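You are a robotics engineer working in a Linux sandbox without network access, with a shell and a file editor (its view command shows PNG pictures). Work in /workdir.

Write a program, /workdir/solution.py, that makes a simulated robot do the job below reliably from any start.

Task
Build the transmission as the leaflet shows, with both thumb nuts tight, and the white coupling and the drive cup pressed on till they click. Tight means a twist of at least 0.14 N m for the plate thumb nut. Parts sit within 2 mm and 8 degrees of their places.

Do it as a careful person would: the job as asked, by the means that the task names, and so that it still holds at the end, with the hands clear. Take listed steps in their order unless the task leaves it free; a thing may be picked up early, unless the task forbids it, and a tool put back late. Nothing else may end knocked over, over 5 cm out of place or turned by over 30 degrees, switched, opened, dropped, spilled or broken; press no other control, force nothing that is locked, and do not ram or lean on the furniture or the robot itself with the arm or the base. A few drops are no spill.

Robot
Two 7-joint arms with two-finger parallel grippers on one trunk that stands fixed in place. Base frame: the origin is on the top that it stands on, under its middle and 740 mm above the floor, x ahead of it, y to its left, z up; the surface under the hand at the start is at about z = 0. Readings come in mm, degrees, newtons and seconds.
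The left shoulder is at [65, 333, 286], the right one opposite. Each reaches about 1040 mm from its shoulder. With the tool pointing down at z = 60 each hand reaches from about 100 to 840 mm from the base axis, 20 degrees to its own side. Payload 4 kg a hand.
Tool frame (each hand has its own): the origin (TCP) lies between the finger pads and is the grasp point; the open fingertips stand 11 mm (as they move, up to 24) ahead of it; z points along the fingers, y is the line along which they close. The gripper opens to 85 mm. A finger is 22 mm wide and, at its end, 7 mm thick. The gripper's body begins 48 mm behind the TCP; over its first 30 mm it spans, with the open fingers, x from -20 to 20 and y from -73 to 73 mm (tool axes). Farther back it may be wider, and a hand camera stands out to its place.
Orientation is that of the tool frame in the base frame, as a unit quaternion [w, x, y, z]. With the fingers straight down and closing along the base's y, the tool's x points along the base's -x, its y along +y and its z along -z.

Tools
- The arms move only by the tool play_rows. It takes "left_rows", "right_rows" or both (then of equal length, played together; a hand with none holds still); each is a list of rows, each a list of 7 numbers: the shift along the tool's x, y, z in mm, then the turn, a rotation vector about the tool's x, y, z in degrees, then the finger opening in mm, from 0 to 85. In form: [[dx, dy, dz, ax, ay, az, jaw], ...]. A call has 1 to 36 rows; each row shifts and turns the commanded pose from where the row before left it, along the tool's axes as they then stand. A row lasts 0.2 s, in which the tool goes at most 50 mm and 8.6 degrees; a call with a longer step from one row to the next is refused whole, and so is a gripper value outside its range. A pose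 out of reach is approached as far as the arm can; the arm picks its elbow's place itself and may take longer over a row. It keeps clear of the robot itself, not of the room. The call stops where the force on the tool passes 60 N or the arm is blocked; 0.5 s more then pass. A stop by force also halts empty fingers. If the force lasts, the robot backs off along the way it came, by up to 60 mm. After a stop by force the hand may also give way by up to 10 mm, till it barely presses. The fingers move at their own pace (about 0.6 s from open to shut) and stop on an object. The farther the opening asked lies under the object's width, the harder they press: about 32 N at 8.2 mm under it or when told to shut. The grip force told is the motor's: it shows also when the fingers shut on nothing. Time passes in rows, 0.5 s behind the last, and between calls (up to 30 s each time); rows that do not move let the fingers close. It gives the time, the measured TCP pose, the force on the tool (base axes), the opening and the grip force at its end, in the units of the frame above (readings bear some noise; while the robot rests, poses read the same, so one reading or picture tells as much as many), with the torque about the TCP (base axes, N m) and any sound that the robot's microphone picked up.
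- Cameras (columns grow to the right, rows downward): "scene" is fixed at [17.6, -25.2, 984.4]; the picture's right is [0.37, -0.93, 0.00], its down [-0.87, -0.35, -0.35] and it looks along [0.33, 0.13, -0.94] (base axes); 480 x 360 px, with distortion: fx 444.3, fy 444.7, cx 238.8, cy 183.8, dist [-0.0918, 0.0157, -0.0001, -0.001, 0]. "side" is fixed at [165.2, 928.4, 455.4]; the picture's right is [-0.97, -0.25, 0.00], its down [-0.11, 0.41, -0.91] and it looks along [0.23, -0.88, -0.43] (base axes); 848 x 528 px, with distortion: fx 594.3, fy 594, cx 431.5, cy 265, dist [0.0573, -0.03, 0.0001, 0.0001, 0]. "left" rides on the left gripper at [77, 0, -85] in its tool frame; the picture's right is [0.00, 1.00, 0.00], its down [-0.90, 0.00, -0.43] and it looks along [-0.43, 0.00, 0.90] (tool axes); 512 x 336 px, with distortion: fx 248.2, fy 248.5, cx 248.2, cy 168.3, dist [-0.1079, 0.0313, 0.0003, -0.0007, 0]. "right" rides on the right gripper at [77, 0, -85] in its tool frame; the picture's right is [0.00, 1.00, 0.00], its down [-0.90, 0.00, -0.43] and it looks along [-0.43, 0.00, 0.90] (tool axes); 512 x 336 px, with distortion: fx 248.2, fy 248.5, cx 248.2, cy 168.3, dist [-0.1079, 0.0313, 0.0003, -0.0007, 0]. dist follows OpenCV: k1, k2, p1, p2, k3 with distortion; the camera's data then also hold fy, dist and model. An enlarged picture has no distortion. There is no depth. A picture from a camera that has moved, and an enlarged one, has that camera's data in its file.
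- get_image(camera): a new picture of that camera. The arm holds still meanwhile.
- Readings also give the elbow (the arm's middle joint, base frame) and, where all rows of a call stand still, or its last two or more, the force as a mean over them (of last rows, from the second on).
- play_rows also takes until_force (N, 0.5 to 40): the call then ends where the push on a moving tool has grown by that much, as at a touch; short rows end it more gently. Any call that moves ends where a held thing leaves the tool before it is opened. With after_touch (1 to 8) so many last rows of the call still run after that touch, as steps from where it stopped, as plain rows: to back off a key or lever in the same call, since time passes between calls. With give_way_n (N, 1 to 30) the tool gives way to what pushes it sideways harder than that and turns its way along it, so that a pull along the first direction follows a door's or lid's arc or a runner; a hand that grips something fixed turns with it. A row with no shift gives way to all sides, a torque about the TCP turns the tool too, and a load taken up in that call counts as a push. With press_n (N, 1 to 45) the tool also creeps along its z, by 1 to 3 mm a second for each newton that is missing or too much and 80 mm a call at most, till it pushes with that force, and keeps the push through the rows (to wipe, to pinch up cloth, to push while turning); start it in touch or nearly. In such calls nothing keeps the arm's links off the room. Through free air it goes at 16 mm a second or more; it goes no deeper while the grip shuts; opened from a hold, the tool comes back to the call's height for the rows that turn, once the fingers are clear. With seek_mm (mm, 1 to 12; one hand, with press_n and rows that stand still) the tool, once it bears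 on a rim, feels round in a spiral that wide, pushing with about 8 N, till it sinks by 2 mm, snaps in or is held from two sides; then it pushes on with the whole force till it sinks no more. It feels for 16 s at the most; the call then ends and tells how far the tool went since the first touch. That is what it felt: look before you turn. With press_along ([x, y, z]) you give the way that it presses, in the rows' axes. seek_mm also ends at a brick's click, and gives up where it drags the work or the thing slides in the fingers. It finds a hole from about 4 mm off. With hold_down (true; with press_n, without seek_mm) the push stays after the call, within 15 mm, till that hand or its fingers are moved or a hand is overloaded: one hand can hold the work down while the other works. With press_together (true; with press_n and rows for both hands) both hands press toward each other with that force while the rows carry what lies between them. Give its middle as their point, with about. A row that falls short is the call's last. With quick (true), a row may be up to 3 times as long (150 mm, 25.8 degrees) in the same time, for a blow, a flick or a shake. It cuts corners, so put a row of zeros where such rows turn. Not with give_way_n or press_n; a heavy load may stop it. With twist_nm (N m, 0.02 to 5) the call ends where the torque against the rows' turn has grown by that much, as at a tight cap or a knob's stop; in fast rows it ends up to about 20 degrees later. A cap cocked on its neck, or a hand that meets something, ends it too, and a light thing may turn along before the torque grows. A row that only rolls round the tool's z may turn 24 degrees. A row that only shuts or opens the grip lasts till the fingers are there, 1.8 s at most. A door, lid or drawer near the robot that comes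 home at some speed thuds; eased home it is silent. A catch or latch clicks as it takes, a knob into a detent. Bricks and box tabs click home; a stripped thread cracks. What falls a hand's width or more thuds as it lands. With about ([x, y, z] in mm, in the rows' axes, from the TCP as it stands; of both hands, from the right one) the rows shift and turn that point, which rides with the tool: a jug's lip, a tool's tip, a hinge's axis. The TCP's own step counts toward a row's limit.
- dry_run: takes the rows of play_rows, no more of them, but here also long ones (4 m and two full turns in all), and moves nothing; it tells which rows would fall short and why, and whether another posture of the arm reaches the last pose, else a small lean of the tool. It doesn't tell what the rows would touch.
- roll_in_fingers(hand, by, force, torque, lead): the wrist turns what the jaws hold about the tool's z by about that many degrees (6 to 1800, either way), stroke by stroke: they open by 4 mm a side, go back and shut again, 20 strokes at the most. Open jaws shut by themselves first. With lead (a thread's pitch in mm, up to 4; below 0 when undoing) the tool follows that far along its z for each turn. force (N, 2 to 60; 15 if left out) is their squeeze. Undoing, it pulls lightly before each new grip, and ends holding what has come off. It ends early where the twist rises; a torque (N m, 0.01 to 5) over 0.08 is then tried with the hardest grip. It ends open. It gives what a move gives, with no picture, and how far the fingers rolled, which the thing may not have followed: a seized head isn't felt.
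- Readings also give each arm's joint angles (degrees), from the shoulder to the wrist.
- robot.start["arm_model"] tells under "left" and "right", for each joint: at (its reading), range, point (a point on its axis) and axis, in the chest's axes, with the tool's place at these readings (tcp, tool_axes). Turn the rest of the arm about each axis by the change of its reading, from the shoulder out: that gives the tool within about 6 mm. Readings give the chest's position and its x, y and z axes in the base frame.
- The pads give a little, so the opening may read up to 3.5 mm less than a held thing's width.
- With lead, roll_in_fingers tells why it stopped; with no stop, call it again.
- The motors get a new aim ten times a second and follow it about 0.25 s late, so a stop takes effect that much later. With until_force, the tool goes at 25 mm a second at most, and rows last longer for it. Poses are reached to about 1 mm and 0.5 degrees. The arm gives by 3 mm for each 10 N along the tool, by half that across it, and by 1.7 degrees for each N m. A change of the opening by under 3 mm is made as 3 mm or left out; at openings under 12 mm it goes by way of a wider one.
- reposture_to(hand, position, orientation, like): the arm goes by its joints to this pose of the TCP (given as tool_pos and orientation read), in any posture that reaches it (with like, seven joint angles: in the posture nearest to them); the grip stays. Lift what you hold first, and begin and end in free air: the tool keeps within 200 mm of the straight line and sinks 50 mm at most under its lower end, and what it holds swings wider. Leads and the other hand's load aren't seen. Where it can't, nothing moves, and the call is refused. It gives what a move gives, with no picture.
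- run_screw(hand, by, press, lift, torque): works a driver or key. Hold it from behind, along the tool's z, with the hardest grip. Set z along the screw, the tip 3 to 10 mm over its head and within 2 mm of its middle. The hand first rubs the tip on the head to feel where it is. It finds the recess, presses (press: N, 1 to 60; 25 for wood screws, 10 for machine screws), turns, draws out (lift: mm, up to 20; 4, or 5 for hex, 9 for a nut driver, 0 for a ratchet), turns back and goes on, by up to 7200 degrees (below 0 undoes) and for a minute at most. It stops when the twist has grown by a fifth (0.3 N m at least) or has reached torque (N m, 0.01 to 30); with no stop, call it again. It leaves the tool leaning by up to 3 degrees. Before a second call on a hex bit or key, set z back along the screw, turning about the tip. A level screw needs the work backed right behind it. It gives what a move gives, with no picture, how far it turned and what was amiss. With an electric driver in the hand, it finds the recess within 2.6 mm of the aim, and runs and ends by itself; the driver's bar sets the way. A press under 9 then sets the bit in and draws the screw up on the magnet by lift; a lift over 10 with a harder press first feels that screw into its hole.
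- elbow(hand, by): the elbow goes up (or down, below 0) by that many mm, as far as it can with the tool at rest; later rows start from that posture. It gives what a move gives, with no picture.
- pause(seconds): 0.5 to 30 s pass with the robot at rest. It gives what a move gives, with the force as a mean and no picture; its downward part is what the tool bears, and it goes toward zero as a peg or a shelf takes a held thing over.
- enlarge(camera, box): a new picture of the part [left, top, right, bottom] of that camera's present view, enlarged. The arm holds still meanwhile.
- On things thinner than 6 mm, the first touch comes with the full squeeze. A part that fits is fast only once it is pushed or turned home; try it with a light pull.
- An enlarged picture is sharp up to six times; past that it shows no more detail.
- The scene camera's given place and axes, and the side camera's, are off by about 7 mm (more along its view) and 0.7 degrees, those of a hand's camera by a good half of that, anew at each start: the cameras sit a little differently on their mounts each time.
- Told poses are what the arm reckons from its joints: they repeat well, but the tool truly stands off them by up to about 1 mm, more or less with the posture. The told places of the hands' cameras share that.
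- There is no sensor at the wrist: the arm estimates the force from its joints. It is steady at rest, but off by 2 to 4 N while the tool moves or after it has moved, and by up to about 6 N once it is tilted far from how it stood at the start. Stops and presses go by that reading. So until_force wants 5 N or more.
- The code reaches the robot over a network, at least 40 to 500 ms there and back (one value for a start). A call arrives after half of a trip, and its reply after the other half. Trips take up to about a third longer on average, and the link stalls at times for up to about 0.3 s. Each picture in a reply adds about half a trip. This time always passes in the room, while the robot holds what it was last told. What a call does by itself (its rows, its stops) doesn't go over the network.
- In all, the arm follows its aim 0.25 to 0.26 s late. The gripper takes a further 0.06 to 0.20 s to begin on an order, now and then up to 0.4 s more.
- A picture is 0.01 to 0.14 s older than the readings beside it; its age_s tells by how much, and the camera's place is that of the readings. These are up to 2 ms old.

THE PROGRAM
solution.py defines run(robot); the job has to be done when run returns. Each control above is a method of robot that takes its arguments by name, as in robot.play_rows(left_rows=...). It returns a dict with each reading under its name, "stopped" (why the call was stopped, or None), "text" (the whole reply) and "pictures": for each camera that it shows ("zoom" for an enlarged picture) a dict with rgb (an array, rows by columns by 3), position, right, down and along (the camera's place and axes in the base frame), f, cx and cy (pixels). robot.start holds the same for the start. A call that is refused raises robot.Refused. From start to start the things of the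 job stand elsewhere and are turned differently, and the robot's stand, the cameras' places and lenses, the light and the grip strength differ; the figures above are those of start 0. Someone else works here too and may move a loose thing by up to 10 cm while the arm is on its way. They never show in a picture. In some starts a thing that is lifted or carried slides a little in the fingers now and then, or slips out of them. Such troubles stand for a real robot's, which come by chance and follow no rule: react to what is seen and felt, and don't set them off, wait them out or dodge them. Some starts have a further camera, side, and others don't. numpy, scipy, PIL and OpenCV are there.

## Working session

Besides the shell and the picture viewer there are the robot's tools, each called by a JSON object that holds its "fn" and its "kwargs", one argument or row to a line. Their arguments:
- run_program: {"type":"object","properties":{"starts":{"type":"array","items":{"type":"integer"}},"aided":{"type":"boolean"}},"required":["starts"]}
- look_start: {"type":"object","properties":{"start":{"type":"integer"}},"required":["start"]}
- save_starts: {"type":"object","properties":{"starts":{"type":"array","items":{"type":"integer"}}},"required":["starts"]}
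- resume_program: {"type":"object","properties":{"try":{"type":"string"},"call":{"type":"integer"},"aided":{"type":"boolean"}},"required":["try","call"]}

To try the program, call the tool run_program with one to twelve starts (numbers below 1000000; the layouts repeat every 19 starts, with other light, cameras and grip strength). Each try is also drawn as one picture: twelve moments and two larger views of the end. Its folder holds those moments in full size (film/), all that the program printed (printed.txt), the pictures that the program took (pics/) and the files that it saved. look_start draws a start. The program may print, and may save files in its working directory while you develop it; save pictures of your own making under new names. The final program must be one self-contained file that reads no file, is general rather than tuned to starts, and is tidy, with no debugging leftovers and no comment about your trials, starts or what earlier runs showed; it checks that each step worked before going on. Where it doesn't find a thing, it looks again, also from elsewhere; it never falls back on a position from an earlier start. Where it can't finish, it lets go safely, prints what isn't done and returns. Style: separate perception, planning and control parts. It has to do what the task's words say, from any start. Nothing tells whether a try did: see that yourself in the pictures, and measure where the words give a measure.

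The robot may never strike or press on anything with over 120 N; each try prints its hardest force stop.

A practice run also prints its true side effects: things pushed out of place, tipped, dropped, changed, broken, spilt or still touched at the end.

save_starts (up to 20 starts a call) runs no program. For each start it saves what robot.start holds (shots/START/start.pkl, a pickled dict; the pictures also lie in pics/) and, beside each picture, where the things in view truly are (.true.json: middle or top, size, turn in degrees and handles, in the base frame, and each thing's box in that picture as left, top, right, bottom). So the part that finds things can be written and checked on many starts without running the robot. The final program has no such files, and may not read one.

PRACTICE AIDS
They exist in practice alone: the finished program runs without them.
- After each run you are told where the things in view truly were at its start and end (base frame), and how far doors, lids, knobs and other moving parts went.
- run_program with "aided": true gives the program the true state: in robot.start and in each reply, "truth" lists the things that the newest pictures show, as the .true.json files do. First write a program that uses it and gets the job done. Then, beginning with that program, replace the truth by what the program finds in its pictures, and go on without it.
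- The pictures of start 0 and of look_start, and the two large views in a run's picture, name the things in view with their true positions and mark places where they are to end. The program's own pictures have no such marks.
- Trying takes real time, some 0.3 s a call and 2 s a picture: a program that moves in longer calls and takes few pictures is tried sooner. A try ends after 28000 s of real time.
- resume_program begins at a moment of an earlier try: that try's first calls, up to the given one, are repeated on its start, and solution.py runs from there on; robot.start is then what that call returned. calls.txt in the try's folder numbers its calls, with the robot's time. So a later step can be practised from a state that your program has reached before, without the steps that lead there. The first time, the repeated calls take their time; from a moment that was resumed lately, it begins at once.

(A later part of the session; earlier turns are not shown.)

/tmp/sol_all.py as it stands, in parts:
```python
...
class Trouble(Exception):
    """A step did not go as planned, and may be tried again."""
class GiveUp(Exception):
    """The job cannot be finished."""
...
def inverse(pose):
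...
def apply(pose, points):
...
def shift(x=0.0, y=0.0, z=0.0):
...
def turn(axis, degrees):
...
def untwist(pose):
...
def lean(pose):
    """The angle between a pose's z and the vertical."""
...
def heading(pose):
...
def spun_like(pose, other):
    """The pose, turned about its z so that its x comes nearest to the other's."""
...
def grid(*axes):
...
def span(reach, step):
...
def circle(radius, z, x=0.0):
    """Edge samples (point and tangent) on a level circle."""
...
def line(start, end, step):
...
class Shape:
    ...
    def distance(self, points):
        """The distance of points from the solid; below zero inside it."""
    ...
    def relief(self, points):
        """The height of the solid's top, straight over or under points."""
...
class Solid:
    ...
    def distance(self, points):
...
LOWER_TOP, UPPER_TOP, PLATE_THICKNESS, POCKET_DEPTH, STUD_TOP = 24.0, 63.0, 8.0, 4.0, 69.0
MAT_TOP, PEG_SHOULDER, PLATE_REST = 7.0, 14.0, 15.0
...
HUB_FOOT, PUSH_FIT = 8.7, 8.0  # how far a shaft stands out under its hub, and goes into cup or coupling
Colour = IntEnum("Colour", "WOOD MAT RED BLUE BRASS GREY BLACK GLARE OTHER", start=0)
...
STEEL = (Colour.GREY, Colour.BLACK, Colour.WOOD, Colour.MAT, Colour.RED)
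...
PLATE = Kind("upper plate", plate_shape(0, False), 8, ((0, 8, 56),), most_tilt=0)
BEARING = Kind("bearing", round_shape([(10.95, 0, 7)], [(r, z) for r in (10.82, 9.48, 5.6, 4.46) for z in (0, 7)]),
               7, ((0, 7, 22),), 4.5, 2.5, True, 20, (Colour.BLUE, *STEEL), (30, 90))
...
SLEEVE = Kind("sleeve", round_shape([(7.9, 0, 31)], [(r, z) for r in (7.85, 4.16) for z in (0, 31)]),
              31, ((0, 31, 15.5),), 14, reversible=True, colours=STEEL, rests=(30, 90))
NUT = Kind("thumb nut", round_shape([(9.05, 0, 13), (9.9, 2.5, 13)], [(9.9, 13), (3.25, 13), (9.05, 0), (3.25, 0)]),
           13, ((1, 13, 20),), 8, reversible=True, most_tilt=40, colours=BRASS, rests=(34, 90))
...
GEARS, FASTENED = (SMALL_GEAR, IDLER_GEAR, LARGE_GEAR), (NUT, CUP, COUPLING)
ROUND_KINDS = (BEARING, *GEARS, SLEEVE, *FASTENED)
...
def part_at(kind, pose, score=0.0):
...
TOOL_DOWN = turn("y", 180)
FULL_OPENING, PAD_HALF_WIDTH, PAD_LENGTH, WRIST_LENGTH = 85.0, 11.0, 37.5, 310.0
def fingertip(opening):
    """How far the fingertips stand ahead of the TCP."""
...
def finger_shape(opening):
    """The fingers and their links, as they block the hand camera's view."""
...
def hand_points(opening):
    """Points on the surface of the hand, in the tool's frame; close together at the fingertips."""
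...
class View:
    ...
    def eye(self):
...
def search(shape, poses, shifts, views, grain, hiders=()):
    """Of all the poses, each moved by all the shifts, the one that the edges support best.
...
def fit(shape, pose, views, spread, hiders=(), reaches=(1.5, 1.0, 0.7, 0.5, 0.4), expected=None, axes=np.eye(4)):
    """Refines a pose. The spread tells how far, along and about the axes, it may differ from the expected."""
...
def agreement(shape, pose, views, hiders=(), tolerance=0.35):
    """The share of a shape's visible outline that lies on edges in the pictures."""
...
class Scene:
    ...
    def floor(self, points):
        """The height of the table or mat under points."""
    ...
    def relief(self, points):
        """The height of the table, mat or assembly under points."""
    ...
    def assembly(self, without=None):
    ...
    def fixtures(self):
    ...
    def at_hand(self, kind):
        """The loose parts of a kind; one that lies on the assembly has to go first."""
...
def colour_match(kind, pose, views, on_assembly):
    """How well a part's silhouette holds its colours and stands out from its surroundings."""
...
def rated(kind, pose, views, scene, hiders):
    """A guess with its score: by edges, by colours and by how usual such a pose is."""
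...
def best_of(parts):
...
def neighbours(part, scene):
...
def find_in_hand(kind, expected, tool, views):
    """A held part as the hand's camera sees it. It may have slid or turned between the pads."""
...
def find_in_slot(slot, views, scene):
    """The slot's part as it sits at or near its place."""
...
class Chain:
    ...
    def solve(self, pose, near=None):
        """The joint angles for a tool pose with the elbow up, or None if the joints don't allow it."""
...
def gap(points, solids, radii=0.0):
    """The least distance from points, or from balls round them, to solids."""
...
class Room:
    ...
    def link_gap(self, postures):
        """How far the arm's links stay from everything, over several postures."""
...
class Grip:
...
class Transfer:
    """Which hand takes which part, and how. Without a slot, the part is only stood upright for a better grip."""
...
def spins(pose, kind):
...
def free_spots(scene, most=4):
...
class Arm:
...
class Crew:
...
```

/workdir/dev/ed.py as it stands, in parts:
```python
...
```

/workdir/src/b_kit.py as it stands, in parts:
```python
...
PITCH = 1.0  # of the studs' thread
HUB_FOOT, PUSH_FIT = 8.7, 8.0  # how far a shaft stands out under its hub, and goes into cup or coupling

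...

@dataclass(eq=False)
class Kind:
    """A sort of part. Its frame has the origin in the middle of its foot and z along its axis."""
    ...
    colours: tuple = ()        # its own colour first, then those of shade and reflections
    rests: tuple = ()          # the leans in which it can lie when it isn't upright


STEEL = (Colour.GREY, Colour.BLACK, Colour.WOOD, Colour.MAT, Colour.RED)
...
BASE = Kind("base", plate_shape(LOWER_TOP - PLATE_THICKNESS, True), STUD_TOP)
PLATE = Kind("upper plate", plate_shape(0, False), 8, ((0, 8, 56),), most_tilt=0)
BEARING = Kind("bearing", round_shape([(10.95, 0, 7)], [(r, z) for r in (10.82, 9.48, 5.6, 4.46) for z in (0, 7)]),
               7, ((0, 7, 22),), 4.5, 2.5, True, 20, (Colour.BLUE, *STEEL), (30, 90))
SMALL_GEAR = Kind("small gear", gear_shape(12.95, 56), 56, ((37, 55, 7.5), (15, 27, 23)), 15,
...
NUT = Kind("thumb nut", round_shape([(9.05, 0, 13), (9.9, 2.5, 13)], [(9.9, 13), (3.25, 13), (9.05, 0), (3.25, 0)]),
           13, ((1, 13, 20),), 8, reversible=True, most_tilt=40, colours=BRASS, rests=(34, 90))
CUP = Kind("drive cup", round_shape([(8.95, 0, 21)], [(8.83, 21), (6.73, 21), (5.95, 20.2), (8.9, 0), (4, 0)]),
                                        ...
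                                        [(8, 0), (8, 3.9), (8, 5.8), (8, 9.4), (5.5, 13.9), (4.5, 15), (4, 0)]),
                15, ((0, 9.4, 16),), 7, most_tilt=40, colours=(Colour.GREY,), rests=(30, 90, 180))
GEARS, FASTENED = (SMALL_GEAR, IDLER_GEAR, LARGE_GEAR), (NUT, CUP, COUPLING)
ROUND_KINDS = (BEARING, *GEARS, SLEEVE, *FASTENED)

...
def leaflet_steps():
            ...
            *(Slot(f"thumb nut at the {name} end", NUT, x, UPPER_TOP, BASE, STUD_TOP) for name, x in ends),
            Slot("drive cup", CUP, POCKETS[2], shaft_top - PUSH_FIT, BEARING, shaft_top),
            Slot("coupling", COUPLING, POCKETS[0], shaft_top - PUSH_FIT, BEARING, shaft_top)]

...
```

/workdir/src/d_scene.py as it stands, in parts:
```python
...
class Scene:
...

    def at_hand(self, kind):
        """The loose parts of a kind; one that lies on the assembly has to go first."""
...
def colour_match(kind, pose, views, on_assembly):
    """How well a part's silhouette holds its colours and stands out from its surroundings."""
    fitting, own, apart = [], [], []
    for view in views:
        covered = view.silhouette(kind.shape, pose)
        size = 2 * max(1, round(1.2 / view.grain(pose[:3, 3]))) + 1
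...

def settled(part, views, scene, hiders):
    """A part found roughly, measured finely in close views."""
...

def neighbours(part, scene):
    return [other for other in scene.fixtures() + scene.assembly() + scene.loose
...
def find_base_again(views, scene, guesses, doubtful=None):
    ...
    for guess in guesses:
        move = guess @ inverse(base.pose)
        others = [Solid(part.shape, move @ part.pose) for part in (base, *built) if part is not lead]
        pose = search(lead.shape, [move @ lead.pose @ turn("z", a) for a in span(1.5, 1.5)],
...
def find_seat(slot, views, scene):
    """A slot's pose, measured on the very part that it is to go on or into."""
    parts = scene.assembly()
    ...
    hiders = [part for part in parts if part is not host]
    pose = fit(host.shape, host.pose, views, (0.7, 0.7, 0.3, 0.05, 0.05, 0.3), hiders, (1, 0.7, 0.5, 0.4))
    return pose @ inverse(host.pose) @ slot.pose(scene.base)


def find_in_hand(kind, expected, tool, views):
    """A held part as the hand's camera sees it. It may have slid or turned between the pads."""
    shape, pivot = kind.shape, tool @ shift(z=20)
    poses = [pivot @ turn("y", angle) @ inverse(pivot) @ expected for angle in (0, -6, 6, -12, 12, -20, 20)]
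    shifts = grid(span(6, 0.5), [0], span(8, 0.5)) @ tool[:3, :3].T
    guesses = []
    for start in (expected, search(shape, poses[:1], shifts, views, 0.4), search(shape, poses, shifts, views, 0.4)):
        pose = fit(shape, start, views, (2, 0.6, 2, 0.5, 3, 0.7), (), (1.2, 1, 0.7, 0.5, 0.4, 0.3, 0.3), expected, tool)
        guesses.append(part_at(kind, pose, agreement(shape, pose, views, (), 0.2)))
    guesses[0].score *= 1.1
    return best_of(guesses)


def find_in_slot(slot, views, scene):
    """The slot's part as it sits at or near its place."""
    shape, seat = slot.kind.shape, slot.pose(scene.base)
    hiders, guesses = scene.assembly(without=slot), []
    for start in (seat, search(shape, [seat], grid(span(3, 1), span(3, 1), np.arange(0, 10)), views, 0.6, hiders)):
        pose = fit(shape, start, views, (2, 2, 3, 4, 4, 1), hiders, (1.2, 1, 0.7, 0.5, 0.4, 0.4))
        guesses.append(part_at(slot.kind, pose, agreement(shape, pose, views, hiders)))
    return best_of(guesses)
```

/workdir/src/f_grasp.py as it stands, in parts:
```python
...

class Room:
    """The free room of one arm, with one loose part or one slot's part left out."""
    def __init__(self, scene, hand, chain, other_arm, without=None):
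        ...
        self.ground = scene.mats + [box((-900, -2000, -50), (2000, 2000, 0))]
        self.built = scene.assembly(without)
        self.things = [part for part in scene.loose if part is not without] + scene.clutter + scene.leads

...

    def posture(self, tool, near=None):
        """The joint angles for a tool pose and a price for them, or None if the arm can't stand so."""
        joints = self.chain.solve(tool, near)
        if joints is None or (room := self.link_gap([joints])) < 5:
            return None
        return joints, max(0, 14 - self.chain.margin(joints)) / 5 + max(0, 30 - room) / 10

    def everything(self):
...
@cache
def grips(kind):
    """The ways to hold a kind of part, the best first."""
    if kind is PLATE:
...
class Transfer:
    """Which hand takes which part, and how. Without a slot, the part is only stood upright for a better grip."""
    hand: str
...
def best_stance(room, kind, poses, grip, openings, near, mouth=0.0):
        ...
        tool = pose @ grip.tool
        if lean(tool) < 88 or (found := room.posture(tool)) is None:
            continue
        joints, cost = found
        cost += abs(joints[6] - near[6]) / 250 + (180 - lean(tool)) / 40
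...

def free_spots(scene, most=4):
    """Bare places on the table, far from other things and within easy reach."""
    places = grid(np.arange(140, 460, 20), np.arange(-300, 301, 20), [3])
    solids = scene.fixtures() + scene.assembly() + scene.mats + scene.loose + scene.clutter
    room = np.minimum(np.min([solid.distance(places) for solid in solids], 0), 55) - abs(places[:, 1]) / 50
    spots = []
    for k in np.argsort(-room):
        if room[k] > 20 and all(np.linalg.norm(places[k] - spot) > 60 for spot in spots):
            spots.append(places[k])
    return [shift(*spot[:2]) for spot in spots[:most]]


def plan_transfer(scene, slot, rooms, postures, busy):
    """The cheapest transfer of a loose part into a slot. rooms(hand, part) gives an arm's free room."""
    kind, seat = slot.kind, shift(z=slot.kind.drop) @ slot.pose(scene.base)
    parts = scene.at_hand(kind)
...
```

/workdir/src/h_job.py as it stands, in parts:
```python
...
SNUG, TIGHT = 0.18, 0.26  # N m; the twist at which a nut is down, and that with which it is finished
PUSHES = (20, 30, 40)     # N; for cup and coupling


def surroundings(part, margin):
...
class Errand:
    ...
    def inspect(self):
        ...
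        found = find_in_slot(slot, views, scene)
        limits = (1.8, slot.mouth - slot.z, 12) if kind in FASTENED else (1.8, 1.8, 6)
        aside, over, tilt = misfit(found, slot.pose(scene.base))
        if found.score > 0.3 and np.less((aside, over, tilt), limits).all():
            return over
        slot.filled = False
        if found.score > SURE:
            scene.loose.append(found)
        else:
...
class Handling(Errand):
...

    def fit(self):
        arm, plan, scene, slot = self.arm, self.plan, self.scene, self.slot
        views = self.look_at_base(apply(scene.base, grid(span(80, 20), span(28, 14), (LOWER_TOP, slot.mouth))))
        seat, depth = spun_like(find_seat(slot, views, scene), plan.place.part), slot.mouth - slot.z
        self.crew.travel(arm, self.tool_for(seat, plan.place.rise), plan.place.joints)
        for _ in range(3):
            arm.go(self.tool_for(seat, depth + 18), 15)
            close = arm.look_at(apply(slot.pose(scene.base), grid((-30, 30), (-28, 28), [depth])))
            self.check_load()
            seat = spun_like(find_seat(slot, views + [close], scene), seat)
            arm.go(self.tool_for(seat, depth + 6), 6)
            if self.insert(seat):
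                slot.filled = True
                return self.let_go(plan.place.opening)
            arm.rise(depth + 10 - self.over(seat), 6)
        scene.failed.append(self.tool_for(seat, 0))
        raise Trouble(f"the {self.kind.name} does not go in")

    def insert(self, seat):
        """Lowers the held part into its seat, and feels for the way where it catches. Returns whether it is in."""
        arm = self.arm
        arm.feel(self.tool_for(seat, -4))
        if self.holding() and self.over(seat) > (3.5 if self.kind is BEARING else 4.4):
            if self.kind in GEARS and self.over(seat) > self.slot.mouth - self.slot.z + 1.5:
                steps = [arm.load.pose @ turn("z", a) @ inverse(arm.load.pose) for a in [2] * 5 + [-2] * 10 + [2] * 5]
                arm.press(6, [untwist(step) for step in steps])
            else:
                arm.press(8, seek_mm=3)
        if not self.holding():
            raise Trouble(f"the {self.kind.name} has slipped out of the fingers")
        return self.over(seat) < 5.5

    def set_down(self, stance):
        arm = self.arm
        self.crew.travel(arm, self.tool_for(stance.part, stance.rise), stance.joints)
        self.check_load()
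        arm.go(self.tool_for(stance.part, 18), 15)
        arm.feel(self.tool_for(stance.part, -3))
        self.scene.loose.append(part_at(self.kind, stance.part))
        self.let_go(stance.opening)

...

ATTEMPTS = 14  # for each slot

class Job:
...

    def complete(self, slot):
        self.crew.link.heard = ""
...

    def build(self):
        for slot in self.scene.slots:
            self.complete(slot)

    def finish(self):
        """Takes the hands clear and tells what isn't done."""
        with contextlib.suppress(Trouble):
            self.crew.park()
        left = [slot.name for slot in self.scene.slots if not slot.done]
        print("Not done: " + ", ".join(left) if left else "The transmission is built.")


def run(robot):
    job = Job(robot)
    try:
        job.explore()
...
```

```bash
cd /workdir/dev; cp -r ../src /tmp/src_v2; python3 - <<'EOF'
from ed import *
# ---- kit
sub(B,"""    rests: tuple = ()          # the leans in which it can lie when it isn't upright
""","""    rests: tuple = ()          # the leans in which it can lie when it isn't upright
    evident: float = 0.23      # the score that tells it in its slot from the empty slot
""")
sub(B,"((0, 8, 56),), most_tilt=0)","((0, 8, 56),), most_tilt=0, evident=0.4)")
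sub(B,"7, ((0, 7, 22),), 4.5, 2.5, True, 20, (Colour.BLUE, *STEEL), (30, 90))","7, ((0, 7, 22),), 4.2, 2.5, True, 22, (Colour.BLUE, *STEEL), (30, 90), 0.45)")
sub(B,"HUB_FOOT, PUSH_FIT = 8.7, 8.0  # how far a shaft stands out under its hub, and goes into cup or coupling","HUB_FOOT = 8.7  # how far a shaft stands out under its hub\nCUP_FIT, COUPLING_FIT = 8.0, 7.2  # how far it goes into them")
sub(B,"POCKETS[2], shaft_top - PUSH_FIT","POCKETS[2], shaft_top - CUP_FIT")
sub(B,"POCKETS[0], shaft_top - PUSH_FIT","POCKETS[0], shaft_top - COUPLING_FIT")

# ---- perception
between(D,"def settled(","def neighbours(",'''def sunk(part, scene):
    """How far a part seems to be under the level that it rests on."""
    rims = apply(part.pose, part.shape.edges[:, :3])
    depths = [(scene.relief(rims) - rims[:, 2]).max()]
    depths += [level - part.pose[2, 3] for kind, level in PEGGED.items() if part.kind is kind]
    return min(depths, key=abs)


def settled(part, views, scene, hiders):
    """A part found roughly, measured finely in close views. They tell its height less well than its rest does."""
    kind, pose = part.kind, part.pose
    tilts = [0.3 if lean(pose) < 2 else 5] * 2
    spin = 3 if kind is PLATE else tilts[0]
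    reaches = (2.5, 2) * (kind is PLATE) + (1.5, 1, 0.7, 0.5, 0.4)
    pose = fit(kind.shape, pose, views, (2, 2, 2, *tilts, spin), hiders, reaches)
    found = rated(kind, pose, views, scene, hiders)
    if abs(depth := sunk(found, scene)) < 2.5:
        found.pose = fit(kind.shape, shift(z=0.7 * depth) @ pose, views, (2, 2, 0.01, *tilts, spin), hiders)
    return found


''')
sub(B,"ROUND_KINDS = (","PEGGED = {BEARING: PEG_SHOULDER, PLATE: PLATE_REST}  # the levels at which they are laid out on pegs\nROUND_KINDS = (")
sub(D,'''    """How well a part's silhouette holds its colours and stands out from its surroundings."""
''','''    """How well a part's silhouette holds its colours and stands out from its surroundings."""
    if kind is PLATE:
        return 1.0
''')
sub(D,"        move = guess @ inverse(base.pose)\n","        move = shift(*guess[:2, 3]) @ turn(\"z\", heading(guess)) @ inverse(base.pose)\n")
sub(D,'''    """A slot's pose, measured on the very part that it is to go on or into."""''','''    """A slot's pose, measured on the very part that it is to go on or into. The last view counts most."""''')
sub(D,"""(1, 0.7, 0.5, 0.4))
    return pose @ inverse(host.pose)""","""(1, 0.7, 0.5, 0.4))
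    if len(views) > 2:
        pose = fit(host.shape, pose, views[-1:], (0.3, 0.3, 0.2, 0.05, 0.05, 0.1), hiders, (0.6, 0.4, 0.3))
    return pose @ inverse(host.pose)""")
between(D,"def find_in_hand(","def find_in_slot(",'''def find_in_hand(kind, expected, tool, views):
    """A held part as the hand's camera sees it. It may have slid or turned between the pads."""
    def guess(start, spread):
        pose = fit(kind.shape, start, views, spread, (), (1.2, 1, 0.7, 0.5, 0.4, 0.3, 0.3), expected, tool)
        return part_at(kind, pose, agreement(kind.shape, pose, views, (), 0.2))

    pivot, shifts = tool @ shift(z=20), grid(span(6, 0.5), [0], span(8, 0.5)) @ tool[:3, :3].T
    poses = [pivot @ turn("y", angle) @ inverse(pivot) @ expected for angle in (0, -6, 6, -12, 12, -20, 20)]
    starts = [expected] + [search(kind.shape, choice, shifts, views, 0.4) for choice in (poses[:1], poses)]
    steady = guess(expected, (0.7, 0.6, 0.4, 0.5, 1.5, 0.7))
    slid = [guess(start, (2, 0.6, 2, 0.5, 3, 0.7)) for start in starts]
    slid[0].score *= 1.1
    small = np.linalg.norm(((steady.pose - expected)[:3, 3] @ tool[:3, :3])[::2]) < 0.9
    return steady if small and steady.score > 0.8 * best_of(slid).score else best_of(slid)


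''')
sub(D,"        guesses.append(part_at(slot.kind, pose, agreement(shape, pose, views, hiders)))\n    return best_of(guesses)",
"        score = agreement(shape, pose, views, hiders) * colour_match(slot.kind, pose, views, True)\n        guesses.append(part_at(slot.kind, pose, score))\n    return best_of(guesses)")

# ---- planner
between(F,"@cache\ndef grips(kind)","@dataclass(eq=False)\nclass Stance",'''def pad_places(tilt):
    """Where a part's axis may leave the pads: how far beside their middle, and how far behind their tips."""
    if abs(tilt) < 22:
        return [(0, 0)]
    cos, sin, places = math.cos(math.radians(tilt)) + 1e-9, math.sin(math.radians(tilt)), []
    for depth in (3.5, 5.5, 8, 11.5, 15):  # by which the pads' leading corner passes the axis
        beside = min(depth / cos, 2 * PAD_HALF_WIDTH)
        places.append((math.copysign(1, tilt) * (beside - PAD_HALF_WIDTH), (depth - beside * cos) / abs(sin)))
    return places


@cache
def grips(kind):
    """The ways to hold a kind of part, the best first."""
    if kind is PLATE:
        return [Grip(TOOL_DOWN @ shift(z=-fingertip(56) - rise), 56, 0, rise) for rise in (0, 2, 4)]
    found = []
    tilts = (0, 5, -5, 10, -10, 15, -15, 22, -22, 30, -30, 40, -40, 50, -50, 60, -60, 75, -75, 90, -90)
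    for (rank, (z0, z1, width)), tilt, share in itertools.product(enumerate(kind.zones), tilts, (1, 0.7, 1.5)):
        tip, axis = fingertip(width), grid([0], [0], np.arange(z0, z1, 0.25) + 0.125)
        lowest = z1 - min(share * kind.hold, z1 - z0)
        for beside, behind in pad_places(tilt):
            tool = shift(z=lowest) @ turn("y", tilt) @ TOOL_DOWN @ shift(beside, 0, behind - tip)
            local = apply(inverse(tool), axis)
            depth = np.minimum(PAD_HALF_WIDTH - abs(local[:, 0]), tip - local[:, 2])
            contact = 0.25 * (depth > 0).sum()
            if contact < 0.55 * kind.hold or depth.max() < 2.4 or share > 1 and not tilt:
                continue
            cost = abs(tilt) / (12 if tilt > 0 else 8) + 4 * max(0, 1 - contact / kind.hold) + 1.5 * rank
            cost += max(0, min(6, kind.hold) - depth.max()) / 3 + 0.2 * (share > 1)
            found.append(Grip(tool, width, tilt, cost))
            if not kind.reversible and 40 <= abs(tilt) <= 60:
                found.append(Grip(shift(z=z0 + z1) @ turn("x", 180) @ tool, width, 180 - abs(tilt), cost + 6))
    clear = [grip for grip in found if kind.shape.distance(apply(grip.tool, hand_points(grip.width + 3))).min() > 0]
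    return sorted(clear, key=lambda grip: grip.cost)


''')
sub(F,"""        if lean(tool) < 88 or (found := room.posture(tool)) is None:
            continue
""","""        if lean(tool) < 88 or not room.worth_trying(tool, grip.width) or (found := room.posture(tool)) is None:
            continue
""")
sub(F,"""        joints = self.chain.solve(tool, near)
        if joints is None or (room := self.link_gap([joints])) < 5:
            return None
""","""        joints = self.chain.solve(tool, near)
        if joints is None or (room := self.link_gap([joints])) < 5:
            self.barred.add(rough_place(tool))
            return None
""")
sub(F,"""    def posture(self, tool, near=None):""","""    def worth_trying(self, tool, width):
        \"\"\"A quick test: the fingertips are over the ground, and the arm hasn't failed to stand about there.\"\"\"
        if rough_place(tool) in self.barred:
            return False
        return gap(apply(tool, finger_shape(width).edges[:, :3]), self.ground) > 0.8

    def posture(self, tool, near=None):""")
sub(F,"        self.built = scene.assembly(without)\n","        self.built, self.barred = scene.assembly(without), set()\n")
sub(F,"class Room:","""def rough_place(tool):
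    return *np.round(tool[:3, 3] / 20), *np.round(40 * tool[:3, 1:3].ravel())


class Room:""")
sub(F,"""        if rough_place(tool) in self.barred:
            return False
        return gap(apply(tool, finger_shape(width).edges[:, :3]), self.ground) > 0.8
""","""        tips = grid((-PAD_HALF_WIDTH, PAD_HALF_WIDTH), (-width / 2 - 8, width / 2 + 8), [fingertip(width)])
        return rough_place(tool) not in self.barred and gap(apply(tool, tips), self.ground) > 0.8
""")
between(F,"def plan_transfer(","@dataclass(eq=False)\nclass Visit",'''def resting_poses(kind, spots, tilt):
    """The poses in which a kind rests with a lean at the spots, as far as the hand can take them from above."""
    if kind is PLATE:
        return [spot @ turn("z", way) for spot in spots for way in range(0, 360, 30)]
    pose = turn("y", tilt) @ shift(*-kind.shape.middle)
    pose = shift(z=-apply(pose, kind.shape.edges[:, :3])[:, 2].min()) @ pose
    return [spot @ turn("z", way) @ pose @ turn("z", spin)
            for spot in spots for way in range(0, 360, 30) for spin in (0, 180)[:1 + bool(tilt)]]


def plan_transfer(scene, slot, rooms, postures, busy):
    """The cheapest transfer of a loose part into a slot. Where there is none, one to a free spot that brings
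    it nearer to upright, or at least within better reach. rooms(hand, part) gives an arm's free room."""
    kind, seat = slot.kind, shift(z=slot.kind.drop) @ slot.pose(scene.base)
    parts, rooms = scene.at_hand(kind), cache(rooms)
    if not parts:
        raise Trouble(f"no {kind.name} is in sight")

    @cache
    def pick_with(grip, hand, part):
        openings = [min(grip.width + extra, FULL_OPENING) for extra in (16, 9)]
        return best_stance(rooms(hand, part), kind, spins(part.pose, kind), grip, openings, postures[hand])

    def cheapest(choices, targets, goal):
        best = None
        for grip, hand, part in itertools.product(choices, postures, parts):
            cost = grip.cost + 1.5 * (hand != busy)
            if best and cost + 1.5 >= best.cost:
                continue
            pick = pick_with(grip, hand, part)
            if pick is None or best and cost + pick.cost >= best.cost:
                continue
            place = best_stance(rooms(hand, part), kind, targets, grip, [grip.width + 8], pick.joints, slot.mouth)
            if place and (best is None or cost + pick.cost + place.cost < best.cost):
                best = Transfer(hand, part, grip, pick, place, goal, cost + pick.cost + place.cost)
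        return best

    plan = cheapest([grip for grip in grips(kind) if abs(grip.tilt) <= kind.most_tilt], spins(seat, kind), slot)
    most = max(lean(part.pose) for part in parts) + 20
    for tilt in (0, *(tilt for tilt in kind.rests if 35 < tilt < min(most, 100))):
        plan = plan or cheapest(grips(kind), resting_poses(kind, free_spots(scene), tilt), None)
    if plan is None:
        scene.doubt = parts[0].middle
        raise Trouble(f"the {kind.name} is out of reach")
    return plan


''')
sub(F,"return [Grip(TOOL_DOWN @ shift(z=-fingertip(56) - rise), 56, 0, rise) for rise in (0, 2, 4)]",
"return [Grip(turn(\"z\", way) @ TOOL_DOWN @ shift(z=-fingertip(56) - rise), 56, 0, rise)\n                for rise in (0, 2, 4) for way in (0, 180)]")
sub(F,"Without a slot, the part is only stood upright for a better grip.","Without a slot, the part is only moved for a better grip.")
EOF
cat > pl2.py <<'EOF'
from pl import *
for path in sys.argv[1:]:
    scene,rooms,post_,busy=state(path)
    slot=[s for s in scene.slots if not s.done][0]
    t=time.time()
    try:
        r=plan_transfer(scene,slot,rooms,post_,busy)
        print(path,slot.name,pp(r.part),r.hand,'tilt',r.grip.tilt,'w',r.grip.width,r.grip.tool[:3,3],f'cost {r.cost:.1f}','pick lean',round(180-lean(r.pick.part@r.grip.tool)),'' if r.slot else f'RELAY {r.place.part[:3,3]} L{lean(r.place.part):.0f}',f'{time.time()-t:.0f}s')
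    except Trouble as e: print(path,e,f'{time.time()-t:.0f}s')
EOF
python3 -c "
from rp import *
for k in (*ROUND_KINDS,PLATE): g=grips(k); print(k.name,len(g),g[0].tool[:3,3],g[0].cost)"
python3 pl2.py 016_start22/state0306 016_start5/state0162 016_start1/state0555 016_start27/state0387 016_start1/state0324 016_start0/state0492
```

```text
bearing 184 [-0.    0.   26.88] 0.04166666666666696
small gear 492 [-0.    0.   64.26] 0.0
idler gear 504 [-0.    0.   61.26] 0.0
large gear 474 [-0.    0.   64.26] 0.0
sleeve 218 [-0.    0.   41.27] 0.0
thumb nut 218 [-0.    0.   29.16] 0.0
drive cup 308 [-0.    0.   33.22] 0.0
coupling 304 [-0.    0.   26.66] 0.0
upper plate 6 [-0.   0.  19.9] 0
016_start22/state0306 sleeve at the axle end sleeve [235.8 232.9   7.8] L90 s0.47 right tilt 75 w 15.5 [20.79  0.   26.18] cost 9.3 pick lean 15 RELAY [180.    44.5    7.85] L90 5s
016_start5/state0162 small gear small gear [139.3 285.7  11.8] L89 s0.47 right tilt 120 w 23 [-20.81  -0.    13.48] cost 22.9 pick lean 34 RELAY [407.53 -18.39   4.73] L63 10s
016_start1/state0555 thumb nut at the axle end thumb nut [ 401.9 -117.5   15.8] L91 s0.48 left tilt 40 w 20 [18.46  0.   17.05] cost 11.7 pick lean 49 RELAY [134.37  16.75   9.9 ] L90 10s
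016_start27/state0387 sleeve at the axle end sleeve [244.9 404.    8. ] L87 s0.53 right tilt -40 w 15.5 [-18.53   0.    33.14] cost 12.9 pick lean 53  5s
016_start1/state0324 sleeve at the axle end sleeve [238.  140.2   8.8] L89 s0.56 left tilt 40 w 15.5 [16.03  0.   35.24] cost 6.3 pick lean 49  2s
016_start0/state0492 upper axle bearing bearing [295.7 373.8  17.9] L0 s0.69 left tilt -5 w 22 [-2.1   0.   28.05] cost 7.4 pick lean 5  27s
```

```bash
cd /workdir/dev; cat > top.py <<'EOF'
from pl import *
def top(scene,mark=()):
    S=0.9; im=np.full((int(720*S),int(1000*S),3),235,np.uint8)
    px=lambda p:(int((500-p[1])*S),int((700-p[0])*S))
    def foot(s,col):
        for lo,hi in s.shape.boxes:
            c=apply(s.pose,grid(*zip(lo,hi))); c=c if s is not scene.leaflet else c[c[:,2]<200]
            cv2.polylines(im,[cv2.convexHull(np.array([px(p) for p in c]))],True,col,1)
        for x,y,r,z0,z1 in s.shape.cylinders:
            c=apply(s.pose,np.vstack([circle(r,z0,x),circle(r,min(z1,150),x)])[:,:3]+(0,y,0)); cv2.polylines(im,[cv2.convexHull(np.array([px(p) for p in c]))],True,col,1)
    for s in scene.mats: foot(s,(160,160,0))
    for s in scene.fixtures(): foot(s,(0,0,0))
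    for s in scene.assembly(): foot(s,(0,0,220))
    for s in scene.loose: foot(s,(200,0,0))
    for s in scene.clutter+scene.leads: foot(s,(0,140,255))
    for y in (scene.left,scene.right): cv2.line(im,px((0,y)),px((700,y)),(0,0,0))
    cv2.line(im,px((scene.far,500)),px((scene.far,-500)),(0,0,0))
    for m in mark: cv2.circle(im,px(m),20,(255,0,255),1)
    for s in free_spots(scene): cv2.circle(im,px(s[:3,3]),5,(0,200,0),-1)
    return im
if __name__=='__main__':
    ims=[]
    for path in sys.argv[1:]:
        scene,*_=state(path); slot=[s for s in scene.slots if not s.done][0]
        ims.append(top(scene,[p.middle for p in scene.at_hand(slot.kind)]))
    while len(ims)%2: ims.append(ims[0]*0)
    cv2.imwrite('/tmp/a.png',np.vstack([np.hstack(ims[k:k+2]) for k in range(0,len(ims),2)]))
EOF
python3 top.py 016_start22/state0306 016_start5/state0162 016_start1/state0555 016_start27/state0387
```

```text
(no output)
```

View /tmp/a.png

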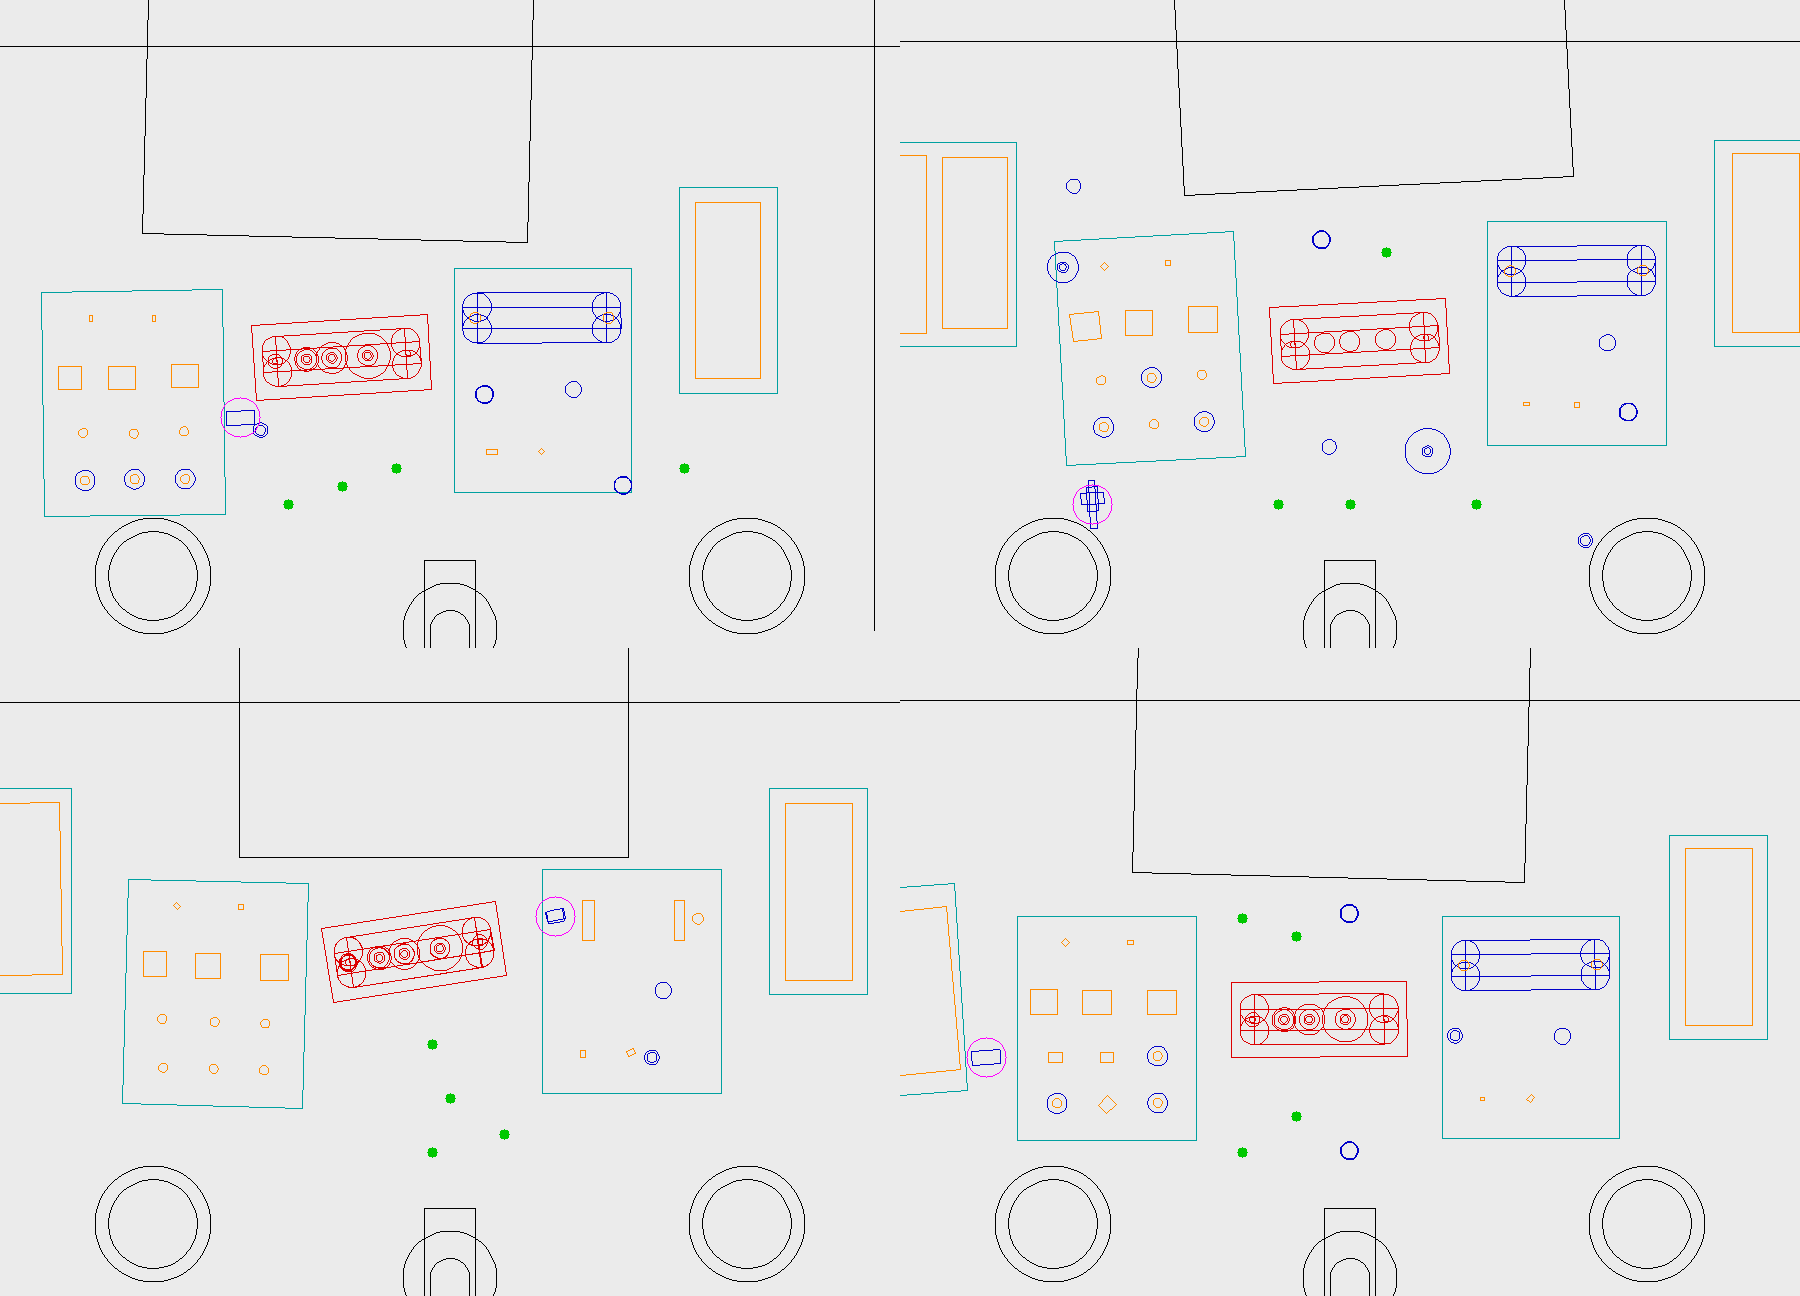

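```bash
cd /workdir/dev; python3 - <<'EOF'
from ed import *
sub(B,"13, ((1, 13, 20),), 8, reversible=True,","13, ((1, 13, 20),), 8, 4.0, reversible=True,")
sub(B,"15, ((0, 9.4, 16),), 7, most_tilt=40,","15, ((0, 9.4, 16),), 7, 2.5, most_tilt=40,")
between(F,"def free_spots(","def resting_poses(",'''def free_spots(scene, most=4):
    """Bare places on the table or a mat, far from other things and within easy reach."""
    places = grid(np.arange(140, 460, 20), np.arange(-300, 301, 20), [0])
    around = scene.floor(places[:, None] + circle(26, 0)[::8, :3])
    places[:, 2] = scene.floor(places)
    solids = scene.fixtures() + scene.assembly() + scene.loose + scene.clutter + scene.leads
    room = np.min([solid.distance(places + (0, 0, 3)) for solid in solids], 0) * (np.ptp(around, axis=1) == 0)
    worth, spots = np.minimum(room, 50) - np.linalg.norm((places - (250, 0, 0)) / (12, 25, 4), axis=1), []
    for k in np.argsort(-worth):
        if room[k] > 24 and all(np.linalg.norm(places[k] - spot) > 70 for spot in spots):
            spots.append(places[k])
    return [shift(*spot) for spot in spots[:most]]


''')
sub(F,"""    pose = shift(z=-apply(pose, kind.shape.edges[:, :3])[:, 2].min()) @ pose
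""","""    fall = 6 if kind.height < 22 and not tilt else 0
    pose = shift(z=fall - apply(pose, kind.shape.edges[:, :3])[:, 2].min()) @ pose
""")
sub(F,"""    \"\"\"The poses in which a kind rests with a lean at the spots, as far as the hand can take them from above.\"\"\"""","""    \"\"\"The poses in which a kind may be let go at the spots, to rest with a lean. Squat parts may fall a little.\"\"\"""")
sub(H,"""        arm.feel(self.tool_for(stance.part, -3))
        self.scene.loose.append(part_at(self.kind, stance.part))
""","""        arm.feel(self.tool_for(stance.part, -8))
        part = part_at(self.kind, stance.part)
        part.pose = shift(z=sunk(part, self.scene)) @ part.pose
        self.scene.loose.append(part)
""")
EOF
cat > mc.py <<'EOF'
from pl import *
rng=np.random.default_rng(int(sys.argv[1]))
states=sorted(glob.glob('/workdir/runs/016_start*/state*.pkl'))
by={}
for f in states:
    st=pickle.load(open(f,'rb')); sc=unplain(st['scene']); s=[s for s in sc.slots if not s.done]
    if s and not s[0].filled and sc.at_hand(s[0].kind): by.setdefault(s[0].kind.name,[]).append(f[14:-4])
for it in range(int(sys.argv[2])):
    name=list(by)[it%len(by)]
    if name=='upper plate': continue
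    path=rng.choice(by[name]); scene,rooms,post_,busy=state(path)
    slot=[s for s in scene.slots if not s.done][0]; kind=slot.kind
    scene.loose=[p for p in scene.loose if p.kind is not kind]
    tilt=rng.choice([t for t in kind.rests if t>35])
    while True:
        spot=np.array([rng.uniform(130,480),rng.uniform(-350,420),0]); spot[2]=scene.floor(spot[None])[0]
        pose=resting_poses(kind,[shift(*spot)@turn('z',rng.uniform(0,360))],tilt)[0]; part=part_at(kind,pose)
        pts=apply(pose,kind.shape.edges[:,:3])
        if gap(pts,scene.fixtures()+scene.assembly()+scene.loose+scene.clutter+scene.leads)>3 and abs(sunk(part,scene))<0.5: break
    scene.loose.append(part); out=f'{path} {name} L{tilt} {spot.round()}'; t=time.time()
    for k in range(4):
        try: r=plan_transfer(scene,slot,rooms,post_,busy)
        except Trouble as e: out+=' FAIL'; break
        out+=f' > {r.hand[0]} t{r.grip.tilt} c{r.cost:.0f} '+('SLOT' if r.slot else f'L{lean(r.place.part):.0f}')
        if r.slot: break
        scene.loose.remove(r.part); p=part_at(kind,r.place.part); p.pose=shift(z=sunk(p,scene))@p.pose; scene.loose.append(p)
    print(out,f'{time.time()-t:.0f}s',flush=True)
EOF
(OMP_NUM_THREADS=1 timeout 500 python3 mc.py 1 27 > /tmp/m1.txt &  OMP_NUM_THREADS=1 timeout 500 python3 mc.py 2 27 > /tmp/m2.txt; wait); cat /tmp/m1.txt /tmp/m2.txt | cut -c5-
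```

```text
start11/state0509 bearing L90 [ 463. -239.    0.] > l t-30 c14 L0 > l t0 c2 SLOT 7s
start21/state0162 small gear L63 [ 322. -329.    0.] > r t40 c6 SLOT 3s
start11/state0300 idler gear L119 [ 289. -247.    7.] > l t-50 c17 SLOT 8s
start21/state0223 large gear L124 [384.  67.   0.] > r t90 c15 L37 > r t5 c3 SLOT 36s
start1/state0289 sleeve L90 [186. 397.   0.] > l t50 c12 SLOT 4s
start1/state0475 thumb nut L90 [ 451. -320.    0.] > r t75 c9 L90 > r t40 c10 L0 > r t0 c0 SLOT 17s
start0/state0672 drive cup L180 [152. 144.   0.] > r t140 c14 L90 > r t40 c8 SLOT 22s
start11/state0674 coupling L90 [221. 297.   7.] > r t-90 c13 L90 > l t90 c10 L90 > l t60 c16 L0 > l t0 c0 SLOT 21s
start21/state0413 bearing L90 [417. 176.   0.] FAIL 3s
start27/state0185 small gear L63 [429. 313.   0.] > r t-60 c10 SLOT 23s
start11/state0300 idler gear L90 [ 226. -345.    7.] > r t-75 c16 SLOT 9s
start1/state0252 large gear L124 [183.  21.   0.] > r t75 c13 L37 > r t-5 c2 SLOT 32s
start25/state0280 sleeve L90 [ 336. -331.    0.] > l t-40 c10 SLOT 5s
start1/state0555 thumb nut L90 [452. 287.   0.] > l t40 c13 L0 > r t0 c1 SLOT 5s
start0/state0672 drive cup L180 [216. 242.   7.] > r t130 c14 L90 > l t40 c6 SLOT 26s
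start25/state0593 coupling L180 [152. 286.   0.] FAIL 13s
start0/state0445 bearing L90 [241. 182.   0.] > l t40 c8 L0 > r t0 c1 SLOT 7s
start11/state0256 small gear L90 [ 132. -148.    0.] > l t75 c15 SLOT 10s
start11/state0300 idler gear L90 [ 320. -199.    7.] > r t50 c8 SLOT 7s
start0/state0253 large gear L37 [ 220. -294.    0.] > l t-5 c3 SLOT 5s
start1/state0324 sleeve L90 [397. 187.   7.] > l t40 c8 SLOT 3s
start0/state0596 thumb nut L90 [277. 162.   0.] > r t40 c13 L0 > l t0 c1 SLOT 9s
start11/state0633 drive cup L90 [ 201. -131.    0.] > r t60 c11 SLOT 6s
start21/state0678 coupling L180 [332. 398.   0.] FAIL 7s
start25/state0398 bearing L90 [ 149. -138.    0.] > r t40 c7 L0 > r t0 c0 SLOT 5s
start11/state0209 small gear L63 [183. -17.   0.] > r t60 c19 L0 > r t0 c0 SLOT 64s
start21/state0191 idler gear L119 [352. 395.   0.] > r t90 c12 L52 > r t0 c2 SLOT 17s
start11/state0329 large gear L90 [196. -84.   0.] > l t50 c10 SLOT 13s
start11/state0392 sleeve L90 [442. 247.   7.] > l t50 c12 SLOT 5s
start25/state0459 thumb nut L90 [295. 184.   7.] > l t-30 c13 SLOT 4s
start25/state0552 drive cup L90 [427. 146.   0.] > r t60 c15 L0 > r t0 c0 SLOT 8s
start0/state0712 coupling L180 [442. 123.   0.] FAIL 15s
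start21/state0103 bearing L90 [144. 191.   0.] > r t-30 c12 L0 > l t0 c2 SLOT 6s
start11/state0209 small gear L105 [422. -53.   0.] > r t120 c14 L63 > r t30 c5 SLOT 25s
start25/state0192 idler gear L90 [ 169. -335.    0.] > r t50 c9 SLOT 4s
start11/state0329 large gear L37 [306. 372.   0.] > r t0 c2 SLOT 1s
start0/state0311 sleeve L90 [209. 181.   0.] > r t50 c11 SLOT 6s
start21/state0487 thumb nut L90 [ 405. -340.    0.] > l t-40 c10 SLOT 4s
start11/state0633 drive cup L90 [ 420. -265.    7.] > r t75 c14 SLOT 4s
start21/state0678 coupling L180 [ 286. -105.    7.] FAIL 17s
start25/state0103 bearing L90 [258.  53.   0.] > l t60 c15 L0 > l t0 c2 SLOT 10s
start11/state0256 small gear L105 [ 467. -304.    0.] > r t90 c13 L63 > r t30 c5 SLOT 16s
start1/state0223 idler gear L119 [290. 165.   7.] > l t75 c16 SLOT 8s
start21/state0223 large gear L124 [347. -53.   0.] > l t75 c11 L37 > l t10 c3 SLOT 31s
start27/state0302 sleeve L90 [407. -37.   0.] > r t60 c15 SLOT 9s
start1/state0555 thumb nut L90 [ 469. -316.    0.] > l t-40 c11 SLOT 4s
start21/state0638 drive cup L180 [ 380. -202.    7.] > l t140 c13 L90 > l t-75 c13 SLOT 17s
start21/state0678 coupling L180 [ 167. -348.    0.] FAIL 8s
```

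```bash
cd /workdir/dev; python3 - <<'EOF'
from ed import *
sub(F,"if not kind.reversible and 40 <= abs(tilt) <= 60:","if not kind.reversible and 30 <= abs(tilt) <= 60:")
sub(F,"    fall = 6 if kind.height < 22 and not tilt else 0\n","    fall = 0 if kind.height > 22 else 3 if tilt else 6\n")
sub(H,"""PUSHES = (20, 30, 40)     # N; for cup and coupling
""","""PUSHES = (20, 30, 40)     # N; for cup and coupling
PROBES = ((0, 0), (0.8, 0), (-0.8, 0), (0, 0.8), (0, -0.8), (0, 0))  # aims beside a seat, along the hand's axes
""")
sub(H,"""        limits = (1.8, slot.mouth - slot.z, 12) if kind in FASTENED else (1.8, 1.8, 6)
""","""        limits = (1.8, 8.5, 12) if kind in FASTENED else (1.8, 1.8, 6)
""")
sub(H,"if found.score > 0.3 and np.less","if found.score > kind.evident and np.less")
sub(H,"""        if found.score > SURE:
            scene.loose.append(found)""","""        if found.score > 1.3 * kind.evident:
            scene.loose.append(found)""")
between(H,"    def fit(self):","    def set_down(",'''    def fit(self):
        arm, plan, scene, slot = self.arm, self.plan, self.scene, self.slot
        views = self.look_at_base(apply(scene.base, grid(span(80, 20), span(28, 14), (LOWER_TOP, slot.mouth))))
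        seat, depth = spun_like(find_seat(slot, views, scene), plan.place.part), slot.mouth - slot.z
        self.crew.travel(arm, self.tool_for(seat, plan.place.rise), plan.place.joints)
        misses = []
        for probe in PROBES:
            arm.go(self.tool_for(seat, depth + 18), 15)
            close = arm.look_at(apply(slot.pose(scene.base), grid((-30, 30), (-28, 28), [depth])))
            self.check_load()
            seat = spun_like(find_seat(slot, views + [close], scene), seat)
            aim = seat @ shift(*probe)
            arm.go(self.tool_for(aim, depth + 6), 6)
            if self.insert(aim, misses):
                slot.filled = True
                return self.let_go(plan.place.opening)
            misses.append(self.over(seat))
            arm.rise(max(depth + 10 - self.over(seat), 6), 6)
            if min(misses) > 6 and len(misses) == 3:
                break
        scene.failed.append(self.tool_for(seat, 0))
        scene.question(slot)
        raise Trouble(f"the {self.kind.name} does not go in")

    def insert(self, seat, misses):
        """Lowers the held part into its seat, and feels for the way where it catches. Returns whether it is in.
        A bearing sinks so little before the fingertips land that a miss, on the rim, may have to tell the level."""
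        arm, kind = self.arm, self.kind
        arm.feel(self.tool_for(seat, -4))
        if kind is BEARING:
            stands_out = (arm.load.pose[2, 3] - fingertip(self.plan.grip.width))
            limit = max(POCKET_DEPTH - 0.5 * min(stands_out, POCKET_DEPTH), *(miss - 1.3 for miss in misses), 0)
            limit = 5.0 if len(misses) == len(PROBES) - 1 else min(limit, 4.2)
        else:
            limit = 7.5 if kind is NUT else 5.5
            if self.holding() and self.over(seat) > 4.2:
                self.work_in(seat)
        if not self.holding():
            raise Trouble(f"the {kind.name} has slipped out of the fingers")
        return self.over(seat) < limit and np.linalg.norm((arm.pose @ arm.load.pose - seat)[:2, 3]) < 3.5

    def work_in(self, seat):
        """Turns a gear to and fro while it bears on other teeth; feels round for the way with anything else."""
        arm = self.arm
        if self.kind in GEARS and self.over(seat) > self.slot.mouth - self.slot.z + 1.5:
            turns = [arm.load.pose @ turn("z", a) @ inverse(arm.load.pose) for a in [2] * 5 + [-2] * 10 + [2] * 5]
            arm.press(6, [untwist(step) for step in turns])
        else:
            arm.press(8, seek_mm=3)

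''')
sub(D,"    def at_hand(self, kind):",'''    def question(self, slot):
        """Asks for a new look at what a slot's part has to go on, and at its surroundings."""
        self.doubt = slot.pose(self.base)[:3, 3]
        for other in self.slots:
            hosts = other.kind is slot.host and abs(other.x - slot.x) < 1 and slot.z - other.z < 10
            if other.filled and (hosts or slot.kind is PLATE and other.kind in (*GEARS, SLEEVE)):
                other.done = False

    def at_hand(self, kind):''')
between(H,"    def complete(self, slot):","    def finish(self):",'''    def build(self):
        """Works on the first slot that isn't done, till all are."""
        attempts, last = dict.fromkeys(self.scene.slots, ATTEMPTS), None
        while slot := next((slot for slot in self.scene.slots if not slot.done), None):
            if not attempts[slot]:
                raise GiveUp(f"the {slot.name} can't be fitted")
            if slot is not last:
                self.crew.link.heard, last = "", slot
            attempts[slot] -= 1
            try:
                self.step(slot)
            except Trouble as trouble:
                print(f"{slot.name}: {trouble}")

''')
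sub(H,"ATTEMPTS = 14","ATTEMPTS = 16")
EOF
sed -i 's/if other.filled and (hosts or/if other.filled and (hosts or/' ../src/d_scene.py; python3 - <<'EOF'
from rp import *
sc=Scene(); sc.base=np.eye(4)
for s in sc.slots:
    for o in sc.slots: o.filled=o.done=sc.slots.index(o)<sc.slots.index(s)
    sc.question(s); print(s.name,'->',[o.name for o in sc.slots if o.filled and not o.done])
EOF
```

```text
lower motor bearing -> []
lower idler bearing -> []
lower axle bearing -> []
small gear -> ['lower motor bearing']
idler gear -> ['lower idler bearing']
large gear -> ['lower axle bearing']
sleeve at the motor end -> []
sleeve at the axle end -> []
upper plate -> ['small gear', 'idler gear', 'large gear', 'sleeve at the motor end', 'sleeve at the axle end']
upper motor bearing -> []
upper idler bearing -> []
upper axle bearing -> []
thumb nut at the motor end -> []
thumb nut at the axle end -> []
drive cup -> ['upper axle bearing']
coupling -> ['upper motor bearing']
```

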